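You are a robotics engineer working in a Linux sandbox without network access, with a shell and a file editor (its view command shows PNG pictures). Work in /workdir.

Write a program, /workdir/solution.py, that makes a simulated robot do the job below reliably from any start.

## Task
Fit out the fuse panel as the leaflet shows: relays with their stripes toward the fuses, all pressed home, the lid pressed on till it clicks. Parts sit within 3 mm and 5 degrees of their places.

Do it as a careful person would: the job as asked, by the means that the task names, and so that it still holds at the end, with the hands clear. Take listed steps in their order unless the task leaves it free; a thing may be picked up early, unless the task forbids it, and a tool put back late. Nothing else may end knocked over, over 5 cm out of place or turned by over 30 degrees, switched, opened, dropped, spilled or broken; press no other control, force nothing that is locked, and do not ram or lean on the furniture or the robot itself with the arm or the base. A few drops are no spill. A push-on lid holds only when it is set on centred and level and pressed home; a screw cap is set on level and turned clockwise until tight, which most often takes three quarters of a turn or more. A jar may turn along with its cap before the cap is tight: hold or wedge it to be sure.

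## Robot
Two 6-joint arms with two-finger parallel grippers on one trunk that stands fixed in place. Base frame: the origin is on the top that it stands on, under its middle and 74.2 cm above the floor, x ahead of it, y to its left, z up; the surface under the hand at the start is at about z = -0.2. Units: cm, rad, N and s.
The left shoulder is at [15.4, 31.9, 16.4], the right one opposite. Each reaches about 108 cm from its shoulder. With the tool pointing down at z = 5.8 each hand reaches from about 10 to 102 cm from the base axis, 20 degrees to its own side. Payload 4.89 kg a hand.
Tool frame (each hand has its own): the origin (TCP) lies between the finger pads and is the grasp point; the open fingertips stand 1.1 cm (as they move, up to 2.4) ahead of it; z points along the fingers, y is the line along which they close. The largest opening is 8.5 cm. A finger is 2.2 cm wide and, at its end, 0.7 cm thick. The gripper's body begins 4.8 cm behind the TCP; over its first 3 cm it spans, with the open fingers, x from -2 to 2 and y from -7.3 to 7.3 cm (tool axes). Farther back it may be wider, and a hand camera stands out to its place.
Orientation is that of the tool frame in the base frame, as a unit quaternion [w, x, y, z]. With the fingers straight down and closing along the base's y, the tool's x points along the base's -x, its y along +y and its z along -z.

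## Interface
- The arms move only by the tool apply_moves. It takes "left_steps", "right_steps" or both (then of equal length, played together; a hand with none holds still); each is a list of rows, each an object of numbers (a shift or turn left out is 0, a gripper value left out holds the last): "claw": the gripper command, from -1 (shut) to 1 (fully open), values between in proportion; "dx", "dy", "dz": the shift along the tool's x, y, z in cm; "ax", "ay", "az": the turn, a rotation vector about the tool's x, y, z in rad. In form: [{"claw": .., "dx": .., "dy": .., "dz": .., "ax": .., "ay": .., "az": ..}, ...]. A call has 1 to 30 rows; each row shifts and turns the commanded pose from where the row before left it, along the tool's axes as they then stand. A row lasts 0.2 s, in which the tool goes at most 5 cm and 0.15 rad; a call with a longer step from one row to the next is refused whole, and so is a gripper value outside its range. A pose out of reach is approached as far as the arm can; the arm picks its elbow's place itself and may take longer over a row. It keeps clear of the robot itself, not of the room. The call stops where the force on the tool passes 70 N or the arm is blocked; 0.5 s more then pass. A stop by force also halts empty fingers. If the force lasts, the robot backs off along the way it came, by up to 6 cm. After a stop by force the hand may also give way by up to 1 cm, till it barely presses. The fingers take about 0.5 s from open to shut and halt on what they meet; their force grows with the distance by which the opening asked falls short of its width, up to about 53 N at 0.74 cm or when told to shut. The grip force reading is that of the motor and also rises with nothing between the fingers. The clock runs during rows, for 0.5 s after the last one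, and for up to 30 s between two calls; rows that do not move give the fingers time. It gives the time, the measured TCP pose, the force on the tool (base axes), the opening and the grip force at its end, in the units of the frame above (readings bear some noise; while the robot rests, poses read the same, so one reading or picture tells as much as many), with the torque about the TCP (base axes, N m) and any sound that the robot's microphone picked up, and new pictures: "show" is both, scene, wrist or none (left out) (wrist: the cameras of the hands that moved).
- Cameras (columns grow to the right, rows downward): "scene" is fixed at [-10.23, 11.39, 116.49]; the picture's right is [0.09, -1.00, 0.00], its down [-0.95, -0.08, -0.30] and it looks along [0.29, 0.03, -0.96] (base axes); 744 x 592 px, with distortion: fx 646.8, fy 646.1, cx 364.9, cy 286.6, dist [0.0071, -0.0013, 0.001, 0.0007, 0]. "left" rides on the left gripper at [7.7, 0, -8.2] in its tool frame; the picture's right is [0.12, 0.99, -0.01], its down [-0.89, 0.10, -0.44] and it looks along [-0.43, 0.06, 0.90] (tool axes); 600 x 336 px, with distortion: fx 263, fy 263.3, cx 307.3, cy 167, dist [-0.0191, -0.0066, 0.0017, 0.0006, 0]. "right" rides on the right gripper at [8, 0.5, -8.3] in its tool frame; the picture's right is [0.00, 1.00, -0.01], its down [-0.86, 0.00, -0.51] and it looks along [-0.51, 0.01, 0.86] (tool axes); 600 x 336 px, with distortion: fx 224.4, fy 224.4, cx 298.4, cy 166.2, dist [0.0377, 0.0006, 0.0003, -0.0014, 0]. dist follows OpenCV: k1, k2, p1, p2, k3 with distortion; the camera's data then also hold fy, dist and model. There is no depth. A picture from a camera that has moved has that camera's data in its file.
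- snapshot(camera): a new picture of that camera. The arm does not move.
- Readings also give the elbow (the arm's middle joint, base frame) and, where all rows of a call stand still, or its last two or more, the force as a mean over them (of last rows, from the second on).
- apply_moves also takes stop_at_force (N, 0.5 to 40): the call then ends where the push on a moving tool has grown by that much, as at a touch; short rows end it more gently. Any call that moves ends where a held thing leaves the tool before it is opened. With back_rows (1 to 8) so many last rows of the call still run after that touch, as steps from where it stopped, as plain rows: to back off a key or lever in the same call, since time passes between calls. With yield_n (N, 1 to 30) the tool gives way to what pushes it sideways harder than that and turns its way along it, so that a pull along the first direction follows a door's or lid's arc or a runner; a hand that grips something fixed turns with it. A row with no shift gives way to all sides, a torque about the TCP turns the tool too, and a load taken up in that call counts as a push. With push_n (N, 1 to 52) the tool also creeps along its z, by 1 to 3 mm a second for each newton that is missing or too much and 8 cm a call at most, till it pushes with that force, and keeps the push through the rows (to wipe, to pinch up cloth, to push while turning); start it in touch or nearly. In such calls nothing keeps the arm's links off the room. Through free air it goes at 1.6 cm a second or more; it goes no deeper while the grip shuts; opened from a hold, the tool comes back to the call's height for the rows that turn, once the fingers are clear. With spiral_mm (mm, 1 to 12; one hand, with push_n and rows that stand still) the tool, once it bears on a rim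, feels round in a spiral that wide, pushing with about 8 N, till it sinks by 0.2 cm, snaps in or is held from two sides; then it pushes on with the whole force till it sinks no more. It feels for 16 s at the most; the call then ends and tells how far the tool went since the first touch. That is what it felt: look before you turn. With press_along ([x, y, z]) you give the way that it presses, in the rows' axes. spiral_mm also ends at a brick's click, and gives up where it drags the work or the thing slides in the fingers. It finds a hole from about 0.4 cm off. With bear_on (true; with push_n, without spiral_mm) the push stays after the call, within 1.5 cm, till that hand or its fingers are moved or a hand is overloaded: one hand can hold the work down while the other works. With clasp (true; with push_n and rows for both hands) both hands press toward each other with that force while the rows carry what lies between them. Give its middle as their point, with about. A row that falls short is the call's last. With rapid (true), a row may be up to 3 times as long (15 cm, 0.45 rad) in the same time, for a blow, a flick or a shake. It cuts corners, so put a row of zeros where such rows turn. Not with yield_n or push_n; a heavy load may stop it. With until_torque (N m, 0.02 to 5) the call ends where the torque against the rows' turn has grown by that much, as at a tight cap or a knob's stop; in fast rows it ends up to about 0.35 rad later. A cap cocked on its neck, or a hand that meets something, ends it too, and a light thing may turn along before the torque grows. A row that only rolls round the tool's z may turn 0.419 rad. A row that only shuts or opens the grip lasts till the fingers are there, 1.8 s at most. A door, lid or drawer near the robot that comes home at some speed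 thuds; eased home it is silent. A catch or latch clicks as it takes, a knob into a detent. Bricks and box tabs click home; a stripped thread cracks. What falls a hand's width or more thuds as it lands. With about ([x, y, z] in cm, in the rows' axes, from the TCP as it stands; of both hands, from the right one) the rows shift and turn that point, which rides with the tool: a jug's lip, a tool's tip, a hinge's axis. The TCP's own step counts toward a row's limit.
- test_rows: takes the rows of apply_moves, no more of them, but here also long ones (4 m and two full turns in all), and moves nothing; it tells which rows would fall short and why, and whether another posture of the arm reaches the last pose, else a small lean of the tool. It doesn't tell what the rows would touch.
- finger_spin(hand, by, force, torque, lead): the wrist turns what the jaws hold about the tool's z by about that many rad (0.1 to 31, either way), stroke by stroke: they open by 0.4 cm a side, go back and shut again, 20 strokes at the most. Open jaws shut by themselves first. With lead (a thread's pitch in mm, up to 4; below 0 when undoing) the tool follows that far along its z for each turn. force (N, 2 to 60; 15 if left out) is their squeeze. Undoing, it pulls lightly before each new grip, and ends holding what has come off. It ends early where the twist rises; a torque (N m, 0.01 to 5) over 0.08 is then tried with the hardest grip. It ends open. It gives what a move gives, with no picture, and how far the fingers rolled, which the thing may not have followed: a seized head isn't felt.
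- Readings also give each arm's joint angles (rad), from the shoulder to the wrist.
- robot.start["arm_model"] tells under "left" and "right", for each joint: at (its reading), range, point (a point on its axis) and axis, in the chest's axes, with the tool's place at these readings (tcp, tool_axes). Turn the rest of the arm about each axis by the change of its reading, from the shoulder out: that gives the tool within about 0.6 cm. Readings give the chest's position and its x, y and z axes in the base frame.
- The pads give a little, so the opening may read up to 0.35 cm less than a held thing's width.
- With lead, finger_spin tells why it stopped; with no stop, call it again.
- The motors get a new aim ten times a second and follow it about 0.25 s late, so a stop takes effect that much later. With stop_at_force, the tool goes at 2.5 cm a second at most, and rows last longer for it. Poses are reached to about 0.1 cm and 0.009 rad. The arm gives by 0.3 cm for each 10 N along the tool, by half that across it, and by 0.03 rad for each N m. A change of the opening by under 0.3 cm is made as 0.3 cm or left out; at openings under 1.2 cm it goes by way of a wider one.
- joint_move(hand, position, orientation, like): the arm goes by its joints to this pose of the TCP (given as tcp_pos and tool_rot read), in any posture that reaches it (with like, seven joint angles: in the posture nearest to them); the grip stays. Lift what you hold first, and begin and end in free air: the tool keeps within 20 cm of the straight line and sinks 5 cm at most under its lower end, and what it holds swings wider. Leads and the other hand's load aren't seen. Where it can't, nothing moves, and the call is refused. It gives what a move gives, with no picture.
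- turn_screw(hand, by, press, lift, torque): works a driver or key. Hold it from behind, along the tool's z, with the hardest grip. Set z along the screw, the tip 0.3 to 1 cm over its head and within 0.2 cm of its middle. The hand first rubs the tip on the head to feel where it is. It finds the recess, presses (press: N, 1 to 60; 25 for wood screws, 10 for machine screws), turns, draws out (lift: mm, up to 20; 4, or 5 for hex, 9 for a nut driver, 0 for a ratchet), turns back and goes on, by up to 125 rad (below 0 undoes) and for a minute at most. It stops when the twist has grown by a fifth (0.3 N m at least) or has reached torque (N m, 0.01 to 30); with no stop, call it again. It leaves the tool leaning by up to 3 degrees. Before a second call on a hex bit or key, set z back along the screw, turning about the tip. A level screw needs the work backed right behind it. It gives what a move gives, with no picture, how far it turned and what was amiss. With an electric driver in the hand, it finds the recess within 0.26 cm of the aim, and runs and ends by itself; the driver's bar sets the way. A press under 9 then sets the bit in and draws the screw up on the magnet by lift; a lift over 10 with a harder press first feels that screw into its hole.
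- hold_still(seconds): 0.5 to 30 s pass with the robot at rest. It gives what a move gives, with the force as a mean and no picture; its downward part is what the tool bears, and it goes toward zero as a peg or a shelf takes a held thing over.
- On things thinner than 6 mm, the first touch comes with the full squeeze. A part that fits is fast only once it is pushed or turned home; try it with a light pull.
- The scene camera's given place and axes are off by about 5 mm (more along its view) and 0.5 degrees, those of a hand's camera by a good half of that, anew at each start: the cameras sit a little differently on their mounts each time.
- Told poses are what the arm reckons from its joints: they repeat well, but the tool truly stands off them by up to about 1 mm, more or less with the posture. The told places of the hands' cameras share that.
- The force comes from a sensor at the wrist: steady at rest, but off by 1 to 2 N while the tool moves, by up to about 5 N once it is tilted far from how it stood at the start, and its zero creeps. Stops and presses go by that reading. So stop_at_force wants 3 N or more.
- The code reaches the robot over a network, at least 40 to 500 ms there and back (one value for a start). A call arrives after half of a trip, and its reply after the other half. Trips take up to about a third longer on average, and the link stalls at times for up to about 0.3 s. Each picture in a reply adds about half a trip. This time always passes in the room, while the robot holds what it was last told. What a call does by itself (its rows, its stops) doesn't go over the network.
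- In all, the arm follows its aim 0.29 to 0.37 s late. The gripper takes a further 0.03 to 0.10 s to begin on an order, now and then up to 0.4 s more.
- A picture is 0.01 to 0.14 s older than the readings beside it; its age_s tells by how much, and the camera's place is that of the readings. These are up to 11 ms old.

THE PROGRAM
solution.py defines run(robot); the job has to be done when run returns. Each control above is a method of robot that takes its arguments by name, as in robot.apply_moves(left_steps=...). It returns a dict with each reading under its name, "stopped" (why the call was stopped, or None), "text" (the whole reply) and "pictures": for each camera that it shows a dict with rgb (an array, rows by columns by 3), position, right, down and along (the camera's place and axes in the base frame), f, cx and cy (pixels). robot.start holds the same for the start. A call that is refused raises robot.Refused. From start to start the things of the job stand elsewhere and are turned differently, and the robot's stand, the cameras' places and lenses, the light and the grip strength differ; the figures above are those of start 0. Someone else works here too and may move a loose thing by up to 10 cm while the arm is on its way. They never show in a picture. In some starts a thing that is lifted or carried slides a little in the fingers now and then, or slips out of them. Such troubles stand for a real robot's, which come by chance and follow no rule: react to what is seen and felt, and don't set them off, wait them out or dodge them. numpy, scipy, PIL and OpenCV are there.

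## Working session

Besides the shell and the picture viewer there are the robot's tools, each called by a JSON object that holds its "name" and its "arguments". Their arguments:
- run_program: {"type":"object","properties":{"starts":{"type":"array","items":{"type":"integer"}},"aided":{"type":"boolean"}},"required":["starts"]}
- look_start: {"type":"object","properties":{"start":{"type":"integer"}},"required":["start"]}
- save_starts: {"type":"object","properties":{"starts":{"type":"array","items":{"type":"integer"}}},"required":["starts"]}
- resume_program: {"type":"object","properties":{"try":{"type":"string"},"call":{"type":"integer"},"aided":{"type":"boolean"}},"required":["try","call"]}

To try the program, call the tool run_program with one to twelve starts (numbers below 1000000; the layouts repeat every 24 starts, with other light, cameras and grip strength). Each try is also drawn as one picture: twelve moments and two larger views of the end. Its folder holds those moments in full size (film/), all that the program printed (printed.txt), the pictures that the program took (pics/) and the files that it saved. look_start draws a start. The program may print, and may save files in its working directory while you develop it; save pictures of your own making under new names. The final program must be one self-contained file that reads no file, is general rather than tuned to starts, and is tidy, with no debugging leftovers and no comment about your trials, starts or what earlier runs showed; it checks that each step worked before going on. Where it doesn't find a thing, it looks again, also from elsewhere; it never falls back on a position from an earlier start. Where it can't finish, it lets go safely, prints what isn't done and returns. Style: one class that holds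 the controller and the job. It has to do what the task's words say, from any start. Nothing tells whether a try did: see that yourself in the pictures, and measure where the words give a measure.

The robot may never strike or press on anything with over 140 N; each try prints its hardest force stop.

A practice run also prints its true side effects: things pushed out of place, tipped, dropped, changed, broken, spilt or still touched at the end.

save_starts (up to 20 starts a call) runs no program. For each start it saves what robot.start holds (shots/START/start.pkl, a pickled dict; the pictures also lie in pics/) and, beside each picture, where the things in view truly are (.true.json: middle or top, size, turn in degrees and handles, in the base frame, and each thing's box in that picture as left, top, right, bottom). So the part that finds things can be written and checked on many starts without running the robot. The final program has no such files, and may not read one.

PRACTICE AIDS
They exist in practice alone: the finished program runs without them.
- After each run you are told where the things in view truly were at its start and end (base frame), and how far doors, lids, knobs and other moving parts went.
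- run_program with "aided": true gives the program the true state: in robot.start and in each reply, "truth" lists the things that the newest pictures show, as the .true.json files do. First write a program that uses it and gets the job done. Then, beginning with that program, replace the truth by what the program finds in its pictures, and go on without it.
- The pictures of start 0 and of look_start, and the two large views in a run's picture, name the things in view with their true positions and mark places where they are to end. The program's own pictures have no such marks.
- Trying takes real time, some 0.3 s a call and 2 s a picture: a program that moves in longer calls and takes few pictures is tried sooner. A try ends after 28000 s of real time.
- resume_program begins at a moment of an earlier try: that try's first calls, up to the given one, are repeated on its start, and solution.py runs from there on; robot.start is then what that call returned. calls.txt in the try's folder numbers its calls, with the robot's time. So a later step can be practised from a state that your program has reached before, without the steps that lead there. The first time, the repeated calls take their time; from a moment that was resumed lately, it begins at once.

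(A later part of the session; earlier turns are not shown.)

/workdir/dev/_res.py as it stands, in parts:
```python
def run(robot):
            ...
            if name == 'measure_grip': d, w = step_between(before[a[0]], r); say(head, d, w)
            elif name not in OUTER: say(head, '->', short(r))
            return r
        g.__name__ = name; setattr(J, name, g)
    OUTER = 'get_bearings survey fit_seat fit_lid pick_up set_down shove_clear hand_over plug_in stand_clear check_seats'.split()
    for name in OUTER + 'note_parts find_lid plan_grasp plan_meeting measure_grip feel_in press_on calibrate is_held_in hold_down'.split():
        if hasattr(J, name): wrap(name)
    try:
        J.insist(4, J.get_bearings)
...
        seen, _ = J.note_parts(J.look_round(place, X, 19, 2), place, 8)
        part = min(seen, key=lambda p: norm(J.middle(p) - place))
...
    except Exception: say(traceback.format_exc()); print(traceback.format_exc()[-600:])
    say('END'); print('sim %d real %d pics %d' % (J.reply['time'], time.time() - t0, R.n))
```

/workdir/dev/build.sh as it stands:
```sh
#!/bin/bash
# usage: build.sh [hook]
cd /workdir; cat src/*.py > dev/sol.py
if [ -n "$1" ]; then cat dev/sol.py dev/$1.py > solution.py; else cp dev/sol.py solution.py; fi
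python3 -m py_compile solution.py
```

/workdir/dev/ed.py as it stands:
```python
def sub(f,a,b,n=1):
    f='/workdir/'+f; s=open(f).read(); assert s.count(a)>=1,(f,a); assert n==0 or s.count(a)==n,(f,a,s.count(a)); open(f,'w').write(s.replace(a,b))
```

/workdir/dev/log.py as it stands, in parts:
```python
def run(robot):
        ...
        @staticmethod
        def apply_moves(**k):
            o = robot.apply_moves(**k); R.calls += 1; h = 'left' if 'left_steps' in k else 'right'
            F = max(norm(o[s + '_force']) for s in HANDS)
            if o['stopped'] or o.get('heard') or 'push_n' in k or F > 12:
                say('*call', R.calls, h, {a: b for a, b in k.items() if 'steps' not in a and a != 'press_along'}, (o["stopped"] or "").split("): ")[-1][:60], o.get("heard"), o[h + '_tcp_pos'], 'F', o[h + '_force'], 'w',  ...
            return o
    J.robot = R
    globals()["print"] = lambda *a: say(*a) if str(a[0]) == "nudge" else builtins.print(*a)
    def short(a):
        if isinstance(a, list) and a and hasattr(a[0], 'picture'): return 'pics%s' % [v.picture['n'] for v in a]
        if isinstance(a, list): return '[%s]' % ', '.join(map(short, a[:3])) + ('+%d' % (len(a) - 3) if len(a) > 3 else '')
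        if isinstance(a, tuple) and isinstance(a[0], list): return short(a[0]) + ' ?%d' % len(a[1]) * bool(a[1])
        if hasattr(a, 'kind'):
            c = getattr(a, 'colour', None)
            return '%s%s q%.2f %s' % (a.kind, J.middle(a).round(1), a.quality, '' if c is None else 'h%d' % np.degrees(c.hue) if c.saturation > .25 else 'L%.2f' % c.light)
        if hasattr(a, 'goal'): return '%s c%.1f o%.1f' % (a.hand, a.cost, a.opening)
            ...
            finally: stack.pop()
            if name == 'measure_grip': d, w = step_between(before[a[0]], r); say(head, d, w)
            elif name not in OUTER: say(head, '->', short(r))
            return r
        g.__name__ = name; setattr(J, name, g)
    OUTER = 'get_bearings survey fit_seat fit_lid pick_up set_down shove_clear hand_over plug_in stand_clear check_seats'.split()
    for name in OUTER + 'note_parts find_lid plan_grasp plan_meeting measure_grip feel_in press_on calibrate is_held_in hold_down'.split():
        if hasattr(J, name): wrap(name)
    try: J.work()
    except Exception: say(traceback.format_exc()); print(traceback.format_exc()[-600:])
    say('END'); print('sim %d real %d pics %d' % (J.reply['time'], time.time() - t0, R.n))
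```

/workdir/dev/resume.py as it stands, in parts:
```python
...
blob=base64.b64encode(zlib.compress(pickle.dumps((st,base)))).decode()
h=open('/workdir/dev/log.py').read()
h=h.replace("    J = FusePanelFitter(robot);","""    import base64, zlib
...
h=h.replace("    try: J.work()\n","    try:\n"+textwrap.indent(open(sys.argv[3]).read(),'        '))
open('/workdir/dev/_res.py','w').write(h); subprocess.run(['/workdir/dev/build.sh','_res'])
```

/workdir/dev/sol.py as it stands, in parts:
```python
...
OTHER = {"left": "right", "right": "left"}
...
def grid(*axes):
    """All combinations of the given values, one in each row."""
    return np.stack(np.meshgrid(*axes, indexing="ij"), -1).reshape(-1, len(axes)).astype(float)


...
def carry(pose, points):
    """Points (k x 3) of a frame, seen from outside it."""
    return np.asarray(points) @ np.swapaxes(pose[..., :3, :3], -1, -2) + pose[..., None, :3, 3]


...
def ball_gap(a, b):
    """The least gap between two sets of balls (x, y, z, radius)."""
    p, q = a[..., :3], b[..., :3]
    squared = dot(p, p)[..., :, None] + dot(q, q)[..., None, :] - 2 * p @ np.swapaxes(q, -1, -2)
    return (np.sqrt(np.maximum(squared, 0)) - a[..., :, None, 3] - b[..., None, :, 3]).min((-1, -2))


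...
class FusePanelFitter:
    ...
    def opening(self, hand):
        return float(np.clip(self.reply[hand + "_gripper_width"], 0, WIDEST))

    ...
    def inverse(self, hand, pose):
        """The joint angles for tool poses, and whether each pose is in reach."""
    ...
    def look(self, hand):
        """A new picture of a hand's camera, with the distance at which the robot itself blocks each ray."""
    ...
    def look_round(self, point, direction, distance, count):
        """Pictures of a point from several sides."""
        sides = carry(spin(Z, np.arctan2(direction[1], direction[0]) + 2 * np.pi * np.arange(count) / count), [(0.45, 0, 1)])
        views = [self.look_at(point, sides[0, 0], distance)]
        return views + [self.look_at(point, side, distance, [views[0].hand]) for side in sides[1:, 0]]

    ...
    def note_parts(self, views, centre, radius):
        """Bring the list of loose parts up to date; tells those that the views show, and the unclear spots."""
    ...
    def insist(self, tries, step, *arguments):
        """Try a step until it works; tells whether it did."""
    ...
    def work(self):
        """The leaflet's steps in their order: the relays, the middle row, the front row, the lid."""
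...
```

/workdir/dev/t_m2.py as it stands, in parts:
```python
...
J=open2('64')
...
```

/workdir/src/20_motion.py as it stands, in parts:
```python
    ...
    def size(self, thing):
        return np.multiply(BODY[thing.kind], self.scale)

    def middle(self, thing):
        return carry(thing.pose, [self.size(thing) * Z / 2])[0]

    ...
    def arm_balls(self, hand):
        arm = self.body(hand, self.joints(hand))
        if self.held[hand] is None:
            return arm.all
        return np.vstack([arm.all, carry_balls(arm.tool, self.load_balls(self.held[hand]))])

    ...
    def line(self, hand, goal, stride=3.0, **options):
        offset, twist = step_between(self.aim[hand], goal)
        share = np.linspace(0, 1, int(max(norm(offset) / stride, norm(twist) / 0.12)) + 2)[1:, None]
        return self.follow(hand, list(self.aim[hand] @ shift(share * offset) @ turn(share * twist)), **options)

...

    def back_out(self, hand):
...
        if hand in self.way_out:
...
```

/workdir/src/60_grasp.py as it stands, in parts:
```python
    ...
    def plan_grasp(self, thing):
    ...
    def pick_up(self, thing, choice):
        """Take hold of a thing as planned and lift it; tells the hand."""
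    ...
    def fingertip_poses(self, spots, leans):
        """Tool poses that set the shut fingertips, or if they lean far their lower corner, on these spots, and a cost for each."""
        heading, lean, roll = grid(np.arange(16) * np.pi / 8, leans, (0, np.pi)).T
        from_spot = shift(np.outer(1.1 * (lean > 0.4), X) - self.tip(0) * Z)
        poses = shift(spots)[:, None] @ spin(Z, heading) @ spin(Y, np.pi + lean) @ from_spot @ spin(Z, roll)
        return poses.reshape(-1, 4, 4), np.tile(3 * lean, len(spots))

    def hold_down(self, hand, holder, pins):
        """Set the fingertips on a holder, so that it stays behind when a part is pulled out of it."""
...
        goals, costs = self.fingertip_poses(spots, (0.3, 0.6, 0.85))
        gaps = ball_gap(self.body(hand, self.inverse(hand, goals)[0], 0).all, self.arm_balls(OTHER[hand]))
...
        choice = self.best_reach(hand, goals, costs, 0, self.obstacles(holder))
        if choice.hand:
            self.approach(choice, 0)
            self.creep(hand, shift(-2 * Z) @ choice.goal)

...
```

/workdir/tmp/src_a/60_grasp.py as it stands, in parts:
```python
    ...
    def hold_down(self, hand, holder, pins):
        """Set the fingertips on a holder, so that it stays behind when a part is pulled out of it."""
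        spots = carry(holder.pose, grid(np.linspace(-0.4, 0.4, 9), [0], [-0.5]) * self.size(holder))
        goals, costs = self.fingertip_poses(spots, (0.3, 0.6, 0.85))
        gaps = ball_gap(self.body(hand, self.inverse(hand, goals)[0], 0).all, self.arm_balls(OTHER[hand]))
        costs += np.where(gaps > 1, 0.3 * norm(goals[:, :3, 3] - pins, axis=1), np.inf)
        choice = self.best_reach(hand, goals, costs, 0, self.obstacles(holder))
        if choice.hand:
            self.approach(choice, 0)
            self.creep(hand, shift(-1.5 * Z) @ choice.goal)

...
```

{"name": "resume_program", "arguments": {"try": "045_start187", "call": 175}}

```text
start 187: the program ran to its end; ended at 343 s after 1 calls; force stops 0; side effects: fp relay holder tipped; fp relay holder is still touched; fp relay2 is still touched; picture: runs/049_start187/film.png
truly, at the start (base frame, cm): blade fuse middle [15.0, 14.5, 0.0], turned -46.0 degrees; blade fuse middle [49.2, 11.1, 0.0], turned -104.0 degrees; blade fuse middle [5.0, 26.9, 0.0], turned 91.0 degrees; blade fuse middle [40.3, 7.8, 0.0], turned 15.0 degrees; blade fuse middle [14.8, 48.8, 0.0], turned -142.0 degrees; blade fuse middle [35.9, 20.7, 0.0], turned -130.0 degrees; blade fuse middle [9.5, 22.4, 0.0], turned 121.0 degrees; blade fuse middle [44.4, 31.4, 0.0], turned 180.0 degrees; blade fuse middle [12.4, 29.6, 0.0], turned -173.0 degrees; blade fuse middle [44.2, 16.2, 0.0], turned -56.0 degrees; cube relay middle [17.9, -4.2, 0.8], turned -122.0 degrees; cube relay middle [48.7, 0.8, 0.8], turned 80.0 degrees; cube relay middle [15.4, -18.4, 0.8], turned 157.0 degrees; cube relay middle [31.7, -17.1, 2.3], turned -3.0 degrees; cube relay middle [21.7, -12.2, 0.8], turned -9.0 degrees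; panel lid middle [47.4, -21.6, 2.7], turned -81.0 degrees
truly, at the end (base frame, cm): blade fuse middle [15.0, 14.5, 0.0], turned -46.0 degrees; blade fuse middle [5.0, 26.9, 0.0], turned 91.0 degrees; blade fuse middle [40.3, 7.8, 0.0], turned 15.0 degrees; blade fuse middle [14.8, 48.8, 0.0], turned -142.0 degrees; blade fuse middle [9.5, 22.4, 0.0], turned 121.0 degrees; blade fuse middle [12.4, 29.6, 0.0], turned -173.0 degrees; cube relay middle [29.4, 13.8, 4.0], turned -80.0 degrees; cube relay middle [48.7, 0.8, 0.8], turned 80.0 degrees; cube relay middle [30.0, 10.3, 4.0], turned -80.0 degrees; cube relay middle [31.8, -17.8, 9.1], turned -3.0 degrees; cube relay middle [21.7, -12.2, 0.8], turned -9.0 degrees; panel lid middle [47.4, -21.6, 2.7], turned -81.0 degrees; relay holder middle [31.9, -19.0, 7.4], turned -74.0 degrees; fuse panel leaflet middle [64.3, 10.2, 12.1], turned -79.0 degrees; fuse holder middle [28.9, 34.0, 0.5], turned 107.0 degrees
quick None [0.7, 1.8, 5.3] [-1.4, -3.5, -3.6] None
sim 342 real 1 pics 0
```

```bash
cd /workdir && python3 - <<'E'
import sys; sys.path.insert(0,'dev')
from ed import sub
sub('src/20_motion.py','''    def back_out(self, hand):
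        if hand in self.way_out:
            self.line(hand, self.way_out.pop(hand), 1.5)
''','''    def back_out(self, hand):
        """Leave by the way that the hand crept in; slowly while the other one holds something down."""
        if hand in self.way_out:
            self.line(hand, self.way_out.pop(hand), 0.3 if OTHER[hand] in self.way_out else 1.5)
''')
sub('src/60_grasp.py','''        spots = carry(holder.pose, grid(np.linspace(-0.4, 0.4, 9), [0], [-0.5]) * self.size(holder))
        goals, costs = self.fingertip_poses(spots, (0.3, 0.6, 0.85))
        gaps = ball_gap(self.body(hand, self.inverse(hand, goals)[0], 0).all, self.arm_balls(OTHER[hand]))
        costs += np.where(gaps > 1, 0.3 * norm(goals[:, :3, 3] - pins, axis=1), np.inf)
''','''        spots = carry(holder.pose, grid(np.linspace(-0.4, 0.4, 17), [0], [-0.5]) * self.size(holder))
        goals, costs = self.fingertip_poses(spots, (0.3, 0.6, 0.85))
        gaps = ball_gap(self.body(hand, self.inverse(hand, goals)[0], 0).all, self.arm_balls(OTHER[hand]))
        levers = np.repeat(norm(spots - pins, axis=1), len(goals) // len(spots))
        costs += np.where(gaps > 1, levers, np.inf)
''')
h=open('dev/log.py').read().replace('if a[0] == "nudge"','if a[0] is "nudge"').replace('a[0] is "nudge"','str(a[0]) == "nudge"')
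open('dev/log.py','w').write(h)
body='''    try:
        J.insist(4, J.get_bearings)
        part = max(J.parts, key=lambda p: J.middle(p)[2]); place = J.middle(part)
        seen, _ = J.note_parts(J.look_round(place, X, 19, 2), place, 8)
        part = min(seen, key=lambda p: norm(J.middle(p) - place))
        hand = J.pick_up(part, J.plan_grasp(part))
        print('lifted', J.middle(part), J.reply[hand + '_force'], J.opening(hand)); J.look(hand)
'''
open('dev/_res.py','w').write(h.replace("    try: J.work()\n",body))
E
dev/build.sh _res
```

```text
(no output)
```

{"name": "run_program", "arguments": {"starts": [19,43,67,91,163,187], "aided": true}}

```text
start 19: the program ran to its end; ended at 147 s after 69 calls; force stops 0; side effects: fp relay2 is still touched; picture: runs/050_start19/film.png
truly, at the start (base frame, cm): blade fuse middle [15.0, 14.5, 0.0], turned -46.0 degrees; blade fuse middle [49.2, 11.1, 0.0], turned -104.0 degrees; blade fuse middle [40.3, 7.8, 0.0], turned 15.0 degrees; blade fuse middle [14.8, 48.8, 0.0], turned -142.0 degrees; blade fuse middle [35.9, 20.7, 0.0], turned -130.0 degrees; blade fuse middle [9.5, 22.4, 0.0], turned 121.0 degrees; blade fuse middle [44.4, 31.4, 0.0], turned 180.0 degrees; blade fuse middle [12.4, 29.6, 0.0], turned -173.0 degrees; blade fuse middle [44.2, 16.2, 0.0], turned -56.0 degrees; cube relay middle [17.9, -4.2, 0.8], turned -122.0 degrees; cube relay middle [48.7, 0.8, 0.8], turned 80.0 degrees; cube relay middle [15.4, -18.4, 0.8], turned 157.0 degrees; cube relay middle [31.7, -17.1, 2.3], turned -3.0 degrees; cube relay middle [21.7, -12.2, 0.8], turned -9.0 degrees; panel lid middle [47.4, -21.6, 2.7], turned -81.0 degrees; fuse panel leaflet middle [64.3, 10.2, 12.1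], turned -79.0 degrees
truly, at the end (base frame, cm): blade fuse middle [49.2, 11.1, 0.0], turned -104.0 degrees; blade fuse middle [5.0, 26.9, 0.0], turned 91.0 degrees; blade fuse middle [40.3, 7.8, 0.0], turned 15.0 degrees; blade fuse middle [35.9, 20.7, 0.0], turned -130.0 degrees; blade fuse middle [9.5, 22.4, 0.0], turned 121.0 degrees; blade fuse middle [44.4, 31.4, 0.0], turned 180.0 degrees; blade fuse middle [12.4, 29.6, 0.0], turned -173.0 degrees; blade fuse middle [44.2, 16.2, 0.0], turned -56.0 degrees; cube relay middle [17.9, -4.2, 0.8], turned -122.0 degrees; cube relay middle [48.7, 0.8, 0.8], turned 80.0 degrees; cube relay middle [15.4, -18.4, 0.8], turned 157.0 degrees; cube relay middle [31.9, -17.4, 9.1], turned -3.0 degrees; cube relay middle [21.7, -12.2, 0.8], turned -9.0 degrees; panel lid middle [47.4, -21.6, 2.7], turned -81.0 degrees; relay holder middle [32.8, -19.5, 0.5], turned -76.0 degrees; fuse panel leaflet middle [64.3, 10.2, 12.1], turned -79.0 degrees
lifted [ 31.65 -17.1    2.95] [0.3, 0.2, -0.7] 2.65
sim 147 real 132 pics 28

start 43: the program ran to its end; ended at 115 s after 57 calls; force stops 0; side effects: none; picture: runs/050_start43/film.png
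truly, at the start (base frame, cm): blade fuse middle [15.0, 14.5, 0.0], turned -46.0 degrees; blade fuse middle [49.2, 11.1, 0.0], turned -104.0 degrees; blade fuse middle [5.0, 26.9, 0.0], turned 91.0 degrees; blade fuse middle [40.3, 7.8, 0.0], turned 15.0 degrees; blade fuse middle [35.9, 20.7, 0.0], turned -130.0 degrees; blade fuse middle [9.5, 22.4, 0.0], turned 121.0 degrees; blade fuse middle [44.4, 31.4, 0.0], turned 180.0 degrees; blade fuse middle [44.2, 16.2, 0.0], turned -56.0 degrees; cube relay middle [17.9, -4.2, 0.8], turned -122.0 degrees; cube relay middle [48.7, 0.8, 0.8], turned 80.0 degrees; cube relay middle [15.4, -18.4, 0.8], turned 157.0 degrees; cube relay middle [31.7, -17.1, 2.3], turned -3.0 degrees; cube relay middle [21.7, -12.2, 0.8], turned -9.0 degrees; panel lid middle [47.4, -21.6, 2.7], turned -81.0 degrees; fuse panel leaflet middle [64.3, 10.2, 12.1], turned -79.0 degrees; relay holder middle [32.0, -17.2, 0.5], turned -79.0 degrees
truly, at the end (base frame, cm): blade fuse middle [15.0, 14.5, 0.0], turned -46.0 degrees; blade fuse middle [49.2, 11.1, 0.0], turned -104.0 degrees; blade fuse middle [5.0, 26.9, 0.0], turned 91.0 degrees; blade fuse middle [40.3, 7.8, 0.0], turned 15.0 degrees; blade fuse middle [14.8, 48.8, 0.0], turned -142.0 degrees; blade fuse middle [35.9, 20.7, 0.0], turned -130.0 degrees; blade fuse middle [9.5, 22.4, 0.0], turned 121.0 degrees; blade fuse middle [44.4, 31.4, 0.0], turned 180.0 degrees; blade fuse middle [12.4, 29.6, 0.0], turned -173.0 degrees; blade fuse middle [44.2, 16.2, 0.0], turned -56.0 degrees; cube relay middle [17.9, -4.2, 0.8], turned -122.0 degrees; cube relay middle [48.7, 0.8, 0.8], turned 80.0 degrees; cube relay middle [15.4, -18.4, 0.8], turned 157.0 degrees; cube relay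 middle [31.7, -17.1, 2.3], turned -3.0 degrees; cube relay middle [21.7, -12.2, 0.8], turned -9.0 degrees; panel lid middle [47.4, -21.6, 2.7], turned -81.0 degrees
Traceback (most recent call last):
  File "solution.py", line 1813, in run
    part = min(seen, key=lambda p: norm(J.middle(p) - place))
ValueError: min() iterable argument is empty

sim 115 real 99 pics 26

start 67: the program ran to its end; ended at 161 s after 70 calls; force stops 0; side effects: fp relay2 is still touched; picture: runs/050_start67/film.png
truly, at the start (base frame, cm): blade fuse middle [15.0, 14.5, 0.0], turned -46.0 degrees; blade fuse middle [49.2, 11.1, 0.0], turned -104.0 degrees; blade fuse middle [5.0, 26.9, 0.0], turned 91.0 degrees; blade fuse middle [40.3, 7.8, 0.0], turned 15.0 degrees; blade fuse middle [14.8, 48.8, 0.0], turned -142.0 degrees; blade fuse middle [35.9, 20.7, 0.0], turned -130.0 degrees; blade fuse middle [9.5, 22.4, 0.0], turned 121.0 degrees; blade fuse middle [44.4, 31.4, 0.0], turned 180.0 degrees; blade fuse middle [12.4, 29.6, 0.0], turned -173.0 degrees; blade fuse middle [44.2, 16.2, 0.0], turned -56.0 degrees; cube relay middle [17.9, -4.2, 0.8], turned -122.0 degrees; cube relay middle [48.7, 0.8, 0.8], turned 80.0 degrees; cube relay middle [15.4, -18.4, 0.8], turned 157.0 degrees; cube relay middle [31.7, -17.1, 2.3], turned -3.0 degrees; cube relay middle [21.7, -12.2, 0.8], turned -9.0 degrees; panel lid middle [47.4, -21.6, 2.7], turned -81.0 degrees
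truly, at the end (base frame, cm): blade fuse middle [49.2, 11.1, 0.0], turned -104.0 degrees; blade fuse middle [5.0, 26.9, 0.0], turned 91.0 degrees; blade fuse middle [40.3, 7.8, 0.0], turned 15.0 degrees; blade fuse middle [14.8, 48.8, 0.0], turned -142.0 degrees; blade fuse middle [35.9, 20.7, 0.0], turned -130.0 degrees; blade fuse middle [44.4, 31.4, 0.0], turned 180.0 degrees; blade fuse middle [12.4, 29.6, 0.0], turned -173.0 degrees; blade fuse middle [44.2, 16.2, 0.0], turned -56.0 degrees; cube relay middle [17.9, -4.2, 0.8], turned -122.0 degrees; cube relay middle [48.7, 0.8, 0.8], turned 80.0 degrees; cube relay middle [15.4, -18.4, 0.8], turned 157.0 degrees; cube relay middle [31.8, -16.6, 9.2], turned -3.0 degrees; cube relay middle [21.7, -12.2, 0.8], turned -9.0 degrees; panel lid middle [47.4, -21.6, 2.7], turned -81.0 degrees; relay holder middle [32.6, -18.5, 0.5], turned -75.0 degrees; fuse panel leaflet middle [64.3, 10.2, 12.1], turned -79.0 degrees
lifted [ 31.69 -17.19   2.86] [0.2, -0.2, -0.6] 2.65
sim 160 real 138 pics 28

start 91: the program ran to its end; ended at 140 s after 68 calls; force stops 0; side effects: fp relay2 is still touched; picture: runs/050_start91/film.png
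truly, at the start (base frame, cm): blade fuse middle [15.0, 14.4, 0.0], turned -46.0 degrees; blade fuse middle [49.2, 11.1, 0.0], turned -104.0 degrees; blade fuse middle [5.0, 26.9, 0.0], turned 91.0 degrees; blade fuse middle [40.3, 7.8, 0.0], turned 15.0 degrees; blade fuse middle [35.9, 20.7, 0.0], turned -130.0 degrees; blade fuse middle [9.5, 22.4, 0.0], turned 121.0 degrees; blade fuse middle [44.4, 31.4, 0.0], turned 180.0 degrees; blade fuse middle [12.4, 29.6, 0.0], turned -173.0 degrees; blade fuse middle [44.3, 16.2, 0.0], turned -56.0 degrees; cube relay middle [17.9, -4.2, 0.8], turned -122.0 degrees; cube relay middle [48.7, 0.8, 0.8], turned 80.0 degrees; cube relay middle [15.4, -18.4, 0.8], turned 157.0 degrees; cube relay middle [31.7, -17.1, 2.3], turned -3.0 degrees; cube relay middle [21.7, -12.2, 0.8], turned -9.0 degrees; panel lid middle [47.4, -21.6, 2.7], turned -81.0 degrees; relay holder middle [32.0, -17.2, 0.5], turned -79.0 degrees
truly, at the end (base frame, cm): blade fuse middle [49.2, 11.1, 0.0], turned -104.0 degrees; blade fuse middle [5.0, 26.9, 0.0], turned 91.0 degrees; blade fuse middle [40.3, 7.8, 0.0], turned 15.0 degrees; blade fuse middle [14.8, 48.8, 0.0], turned -142.0 degrees; blade fuse middle [35.9, 20.7, 0.0], turned -130.0 degrees; blade fuse middle [44.4, 31.4, 0.0], turned 180.0 degrees; blade fuse middle [12.4, 29.6, 0.0], turned -173.0 degrees; blade fuse middle [44.3, 16.2, 0.0], turned -56.0 degrees; cube relay middle [17.9, -4.2, 0.8], turned -122.0 degrees; cube relay middle [48.7, 0.8, 0.8], turned 80.0 degrees; cube relay middle [15.4, -18.4, 0.8], turned 157.0 degrees; cube relay middle [31.6, -17.4, 9.2], turned -4.0 degrees; cube relay middle [21.7, -12.2, 0.8], turned -9.0 degrees; panel lid middle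 [47.4, -21.6, 2.7], turned -81.0 degrees; relay holder middle [32.2, -17.8, 0.5], turned -79.0 degrees; fuse panel leaflet middle [64.3, 10.2, 12.1], turned -79.0 degrees
lifted [ 31.62 -17.13   2.9 ] [0.6, -0.4, -0.1] 2.62
sim 139 real 121 pics 28

start 163: the program ran to its end; ended at 156 s after 69 calls; force stops 0; side effects: fp relay2 is still touched; picture: runs/050_start163/film.png
truly, at the start (base frame, cm): blade fuse middle [15.0, 14.5, 0.0], turned -46.0 degrees; blade fuse middle [49.2, 11.1, 0.0], turned -104.0 degrees; blade fuse middle [40.3, 7.8, 0.0], turned 15.0 degrees; blade fuse middle [14.8, 48.8, 0.0], turned -142.0 degrees; blade fuse middle [35.9, 20.7, 0.0], turned -130.0 degrees; blade fuse middle [9.5, 22.4, 0.0], turned 121.0 degrees; blade fuse middle [44.4, 31.4, 0.0], turned 180.0 degrees; blade fuse middle [12.4, 29.6, 0.0], turned -173.0 degrees; blade fuse middle [44.2, 16.2, 0.0], turned -56.0 degrees; cube relay middle [17.9, -4.2, 0.8], turned -122.0 degrees; cube relay middle [48.7, 0.8, 0.8], turned 80.0 degrees; cube relay middle [15.4, -18.4, 0.8], turned 157.0 degrees; cube relay middle [31.7, -17.1, 2.3], turned -3.0 degrees; cube relay middle [21.7, -12.2, 0.8], turned -9.0 degrees; panel lid middle [47.4, -21.6, 2.7], turned -81.0 degrees; fuse panel leaflet middle [64.3, 10.2, 12.1], turned -79.0 degrees
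truly, at the end (base frame, cm): blade fuse middle [49.2, 11.1, 0.0], turned -104.0 degrees; blade fuse middle [5.0, 26.9, 0.0], turned 91.0 degrees; blade fuse middle [40.3, 7.8, 0.0], turned 15.0 degrees; blade fuse middle [35.9, 20.7, 0.0], turned -130.0 degrees; blade fuse middle [9.5, 22.4, 0.0], turned 121.0 degrees; blade fuse middle [44.4, 31.4, 0.0], turned 180.0 degrees; blade fuse middle [12.4, 29.6, 0.0], turned -173.0 degrees; blade fuse middle [44.2, 16.2, 0.0], turned -56.0 degrees; cube relay middle [17.9, -4.2, 0.8], turned -122.0 degrees; cube relay middle [48.7, 0.8, 0.8], turned 80.0 degrees; cube relay middle [15.4, -18.4, 0.8], turned 157.0 degrees; cube relay middle [31.6, -17.4, 9.2], turned -3.0 degrees; cube relay middle [21.7, -12.2, 0.8], turned -9.0 degrees; panel lid middle [47.4, -21.6, 2.7], turned -81.0 degrees; relay holder middle [32.1, -18.7, 0.5], turned -80.0 degrees; fuse panel leaflet middle [64.3, 10.2, 12.1], turned -79.0 degrees
lifted [ 31.67 -17.11   2.89] [0.5, 0.2, -0.1] 2.64
sim 155 real 132 pics 28

start 187: the program ran to its end; ended at 128 s after 64 calls; force stops 0; side effects: fp relay2 is still touched; picture: runs/050_start187/film.png
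truly, at the start (base frame, cm): blade fuse middle [15.0, 14.5, 0.0], turned -46.0 degrees; blade fuse middle [49.2, 11.1, 0.0], turned -104.0 degrees; blade fuse middle [5.0, 26.9, 0.0], turned 91.0 degrees; blade fuse middle [40.3, 7.8, 0.0], turned 15.0 degrees; blade fuse middle [14.8, 48.8, 0.0], turned -142.0 degrees; blade fuse middle [35.9, 20.7, 0.0], turned -130.0 degrees; blade fuse middle [9.5, 22.4, 0.0], turned 121.0 degrees; blade fuse middle [44.4, 31.4, 0.0], turned 180.0 degrees; blade fuse middle [12.4, 29.6, 0.0], turned -173.0 degrees; blade fuse middle [44.2, 16.2, 0.0], turned -56.0 degrees; cube relay middle [17.9, -4.2, 0.8], turned -122.0 degrees; cube relay middle [48.7, 0.8, 0.8], turned 80.0 degrees; cube relay middle [15.4, -18.4, 0.8], turned 157.0 degrees; cube relay middle [31.7, -17.1, 2.3], turned -3.0 degrees; cube relay middle [21.7, -12.2, 0.8], turned -9.0 degrees; panel lid middle [47.4, -21.6, 2.7], turned -81.0 degrees
truly, at the end (base frame, cm): blade fuse middle [15.0, 14.5, 0.0], turned -46.0 degrees; blade fuse middle [49.2, 11.1, 0.0], turned -104.0 degrees; blade fuse middle [5.0, 26.9, 0.0], turned 91.0 degrees; blade fuse middle [40.3, 7.8, 0.0], turned 15.0 degrees; blade fuse middle [35.9, 20.7, 0.0], turned -130.0 degrees; blade fuse middle [9.5, 22.4, 0.0], turned 121.0 degrees; blade fuse middle [44.4, 31.4, 0.0], turned 180.0 degrees; blade fuse middle [12.4, 29.6, 0.0], turned -173.0 degrees; blade fuse middle [44.2, 16.2, 0.0], turned -56.0 degrees; cube relay middle [17.9, -4.2, 0.8], turned -122.0 degrees; cube relay middle [48.7, 0.8, 0.8], turned 80.0 degrees; cube relay middle [15.4, -18.4, 0.8], turned 157.0 degrees; cube relay middle [31.7, -17.2, 2.3], turned -3.0 degrees; cube relay middle [21.7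, -12.2, 0.8], turned -9.0 degrees; panel lid middle [47.4, -21.6, 2.7], turned -81.0 degrees; relay holder middle [32.0, -17.2, 0.5], turned -79.0 degrees
~~~~~~~~~~~~~~^^^^^^^^^^^^^^^^^^^^^^^^^^^
  File "solution.py", line 1797, in g
    try: r = f(*a, **k)
             ~^^^^^^^^^
  File "solution.py", line 1382, in hold_down
    self.approach(choice, 0)
    ~~~~~~~~~~~~~^^^^^^^^^^^
  File "solution.py", line 1259, in approach
    self.travel(choice.hand, choice.goal @ shift(-STANDOFF * Z), opening, choice.goal)
    ~~~~~~~~~~~^^^^^^^^^^^^^^^^^^^^^^^^^^^^^^^^^^^^^^^^^^^^^^^^^^^^^^^^^^^^^^^^^^^^^^^
  File "solution.py", line 520, in travel
    raise RuntimeError(f"the {hand} arm finds no clear way")
RuntimeError: the left arm finds no clear way

sim 127 real 111 pics 27
```

```bash
cd /workdir && dev/build.sh; for d in $(ls -d runs/05*_start* | tail -6); do echo $d; grep -A4 "pick_up" $d/log.txt | cut -c1-200 | sed 's/the force on the tool changed by as much as was asked; the c/touch/' | grep -v "hold_down\|END"; done
```

```text
runs/050_start163
 123  108 pick_up relay[ 31.7 -17.1   2.9] q0.82 L0.56 right c0.4 o4.4 call 57 pic 26
 143  124   *call 66 left {'stop_at_force': 6} touch None [30.23, -10.28, 3.97] F [-0.7, 3.0, 0.5] w 0.0 []
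runs/050_start187
 114  103 pick_up relay[ 31.6 -17.1   2.9] q0.79 L0.68 right c0.5 o4.4 call 57 pic 26
 127  111 Traceback (most recent call last):
  File "solution.py", line 1814, in run
    hand = J.pick_up(part, J.plan_grasp(part))
  File "solution.py", line 1797, in g
    try: r = f(*a, **k)
             ~^^^^^^^^^
  File "solution.py", line 1361, in pick_up
    ~~~~~~~~~~~~~~^^^^^^^^^^^^^^^^^^^^^^^^^^^
  File "solution.py", line 1797, in g
    try: r = f(*a, **k)
runs/050_start19
 115  108 pick_up relay[ 31.7 -17.1   2.9] q0.81 L0.59 right c0.4 o4.4 call 57 pic 26
 135  124   *call 66 left {'stop_at_force': 6} touch None [30.26, -10.31, 4.01] F [-1.9, -2.0, 1.2] w 0.0 []
runs/050_start43
runs/050_start67
 125  112 pick_up relay[ 31.7 -17.2   2.9] q0.85 L0.64 right c0.3 o4.4 call 57 pic 26
 147  130   *call 67 left {'stop_at_force': 6} touch None [30.04, -9.33, 3.79] F [-1.8, 1.6, 0.3] w 0.0 []
runs/050_start91
 110   99 pick_up relay[ 31.6 -17.1   2.9] q0.80 L0.67 right c0.3 o4.4 call 57 pic 26
 127  114   *call 65 left {'stop_at_force': 6} touch None [30.19, -10.28, 4.02] F [-0.1, 1.1, 0.6] w 0.0 []
```

```bash
cd /workdir && ls src dev && grep -n "def hold_down" -A 60 src/60_grasp.py && diff dev/final_b.py solution.py
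```

```text
dev:
_res.py
b_lid.py
b_swap.py
ba0.py
base.py
build.sh
caps.py
collect.py
colours.py
cover.py
crop.py
dry.py
ed.py
final_a.py
final_b.py
forces.py
kin.py
log.py
mont.py
off.py
probe.py
probe4.py
r2.py
resume.py
show.py
snaps.py
sol.py
spirals.py
t_163.py
t_base.py
t_bound.py
t_close.py
t_col.py
t_depth.py
t_find.py
t_grasp.py
t_grip.py
t_grip_sum.py
t_head.py
t_head2.py
t_lid.py
t_m2.py
t_m3.py
t_mast.py
t_peaks.py
t_probe.py
t_probe2.py
t_probe3.py
t_short.py
t_shove.py
t_x.py
t_y.py
vis.py

src:
00_head.py
05_math.py
10_body.py
20_motion.py
30_camera.py
40_panel.py
45_leaflet.py
50_things.py
55_survey.py
60_grasp.py
70_pass.py
80_job.py
143:    def hold_down(self, hand, holder, pins):
144-        """Set the fingertips on a holder, so that it stays behind when a part is pulled out of it."""
145-        spots = carry(holder.pose, grid(np.linspace(-0.4, 0.4, 17), [0], [-0.5]) * self.size(holder))
146-        goals, costs = self.fingertip_poses(spots, (0.3, 0.6, 0.85))
147-        gaps = ball_gap(self.body(hand, self.inverse(hand, goals)[0], 0).all, self.arm_balls(OTHER[hand]))
148-        levers = np.repeat(norm(spots - pins, axis=1), len(goals) // len(spots))
149-        costs += np.where(gaps > 1, levers, np.inf)
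150-        choice = self.best_reach(hand, goals, costs, 0, self.obstacles(holder))
151-        if choice.hand:
152-            self.approach(choice, 0)
153-            self.creep(hand, shift(-2 * Z) @ choice.goal)
154-
155-    def free_places(self, room):
156-        """Level poses on the bench, and a cost that is low where it is clear and easy to reach."""
157-        cells = self.bench_cells()[::5, ::5].reshape(-1, 3)
158-        costs = np.maximum(room - box_distance(cells, self.obstacles()), 0) + norm((cells - 36 * X) * (0.16, 0.06, 0), axis=1)
159-        best, angles = np.argsort(costs)[:25], np.arange(12) * np.pi / 6
160-        return (shift(cells[best, None]) @ spin(Z, angles)).reshape(-1, 4, 4), np.repeat(costs[best], len(angles))
161-
162-    def set_down(self, hand):
163-        """Put what a hand holds on a clear part of the bench."""
164-        thing = self.held[hand]
165-        thing.pose = min(CUBE_TURNS, key=lambda rest: (rest @ inv(thing.grip))[2, 2])
166-        lowest = min(pose[2, 3] - np.abs(pose[2, :3]) @ half for pose, half in self.boxes_of(thing))
167-        fingers = carry_balls(thing.pose @ inv(thing.grip), self.hand_balls(thing.width, fine=True))
168-        lowest = min(lowest, np.min(fingers[:, 2] - fingers[:, 3]))
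169-        places, costs = self.free_places(14 if thing.kind == "lid" else 7)
170-        goals = places @ shift((0.05 - lowest) * Z - self.middle(thing) * (1, 1, 0)) @ thing.pose @ inv(thing.grip)
171-        choice = self.best_reach(hand, goals, costs, thing.width + 1.5, self.obstacles())
172-        if choice.hand is None:
173-            raise RuntimeError(f"there is no place to set the {thing.kind} down")
174-        self.approach(choice)
175-        self.creep(hand, choice.goal)
176-        self.release(hand, 1.5)
177-        if thing.kind == "lid":
178-            self.large["lid"] = thing
179-        else:
180-            self.parts.append(thing)
181-        self.back_out(hand)
182-
183-    def plan_shove(self, part):
184-        """Where to set the shut fingertips down, behind a hemmed-in part or else on it, and the stroke that takes it to open bench."""
185-        middle, boxes = self.middle(part), self.obstacles(part)
186-        outline = np.vstack([carry(pose, grid(*[(-1, 0, 1)] * 3) * half) for pose, half in self.boxes_of(part)])
187-        above = np.append(middle[:2], outline[:, 2].max() + 0.3)
188-        outline[:, 2] = middle[2]
189-        posts = np.vstack([self.posts(hand) for hand in HANDS])
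190-        level = min(part.pose[:3, :3].T, key=lambda axis: abs(axis[2])) * (1, 1, 0)
191-        in_vain = [drag for place, drag in self.shoves if norm(place - middle) < 1.5]
192-        lengths, best = np.arange(0, 10, 0.5), Item(cost=np.inf, hand=None)
193-        for eighth in range(8):
194-            way = spin(Z, eighth * np.pi / 4)[:3, :3] @ unit(level)
195-            places = outline + lengths[:, None, None] * way
196-            gaps = np.min([box_distance(places, boxes).min(1), ball_gap(np.insert(places, 3, 3, -1), posts) / 2, self.inland(places).min(1) / 2], 0)
197-            gains = (np.minimum(gaps, 2.2) - gaps[0] - 0.05 * lengths) * (np.minimum.accumulate(gaps) > min(gaps[0], 0) - 0.25)
198-            if gains.max() < 0.3:
199-                continue
200-            behind = np.max((middle - outline) @ way) + 1.4
201-            ahead = 0.5 / np.max(np.abs(way @ part.pose[:3, :3]) / self.size(part))
202-            stroke = (lengths[gains.argmax()] + 0.6) * way
203-            swept = [(shift(-share * stroke) @ pose, half) for pose, half in boxes for share in (0, 0.33, 0.67, 1)]
549a550
>         """Leave by the way that the hand crept in; slowly while the other one holds something down."""
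551c552
<             self.line(hand, self.way_out.pop(hand), 1.5)
---
>             self.line(hand, self.way_out.pop(hand), 0.3 if OTHER[hand] in self.way_out else 1.5)
1374c1375
<         spots = carry(holder.pose, grid(np.linspace(-0.4, 0.4, 9), [0], [-0.5]) * self.size(holder))
---
>         spots = carry(holder.pose, grid(np.linspace(-0.4, 0.4, 17), [0], [-0.5]) * self.size(holder))
1377c1378,1379
<         costs += np.where(gaps > 1, 0.3 * norm(goals[:, :3, 3] - pins, axis=1), np.inf)
---
>         levers = np.repeat(norm(spots - pins, axis=1), len(goals) // len(spots))
>         costs += np.where(gaps > 1, levers, np.inf)
```

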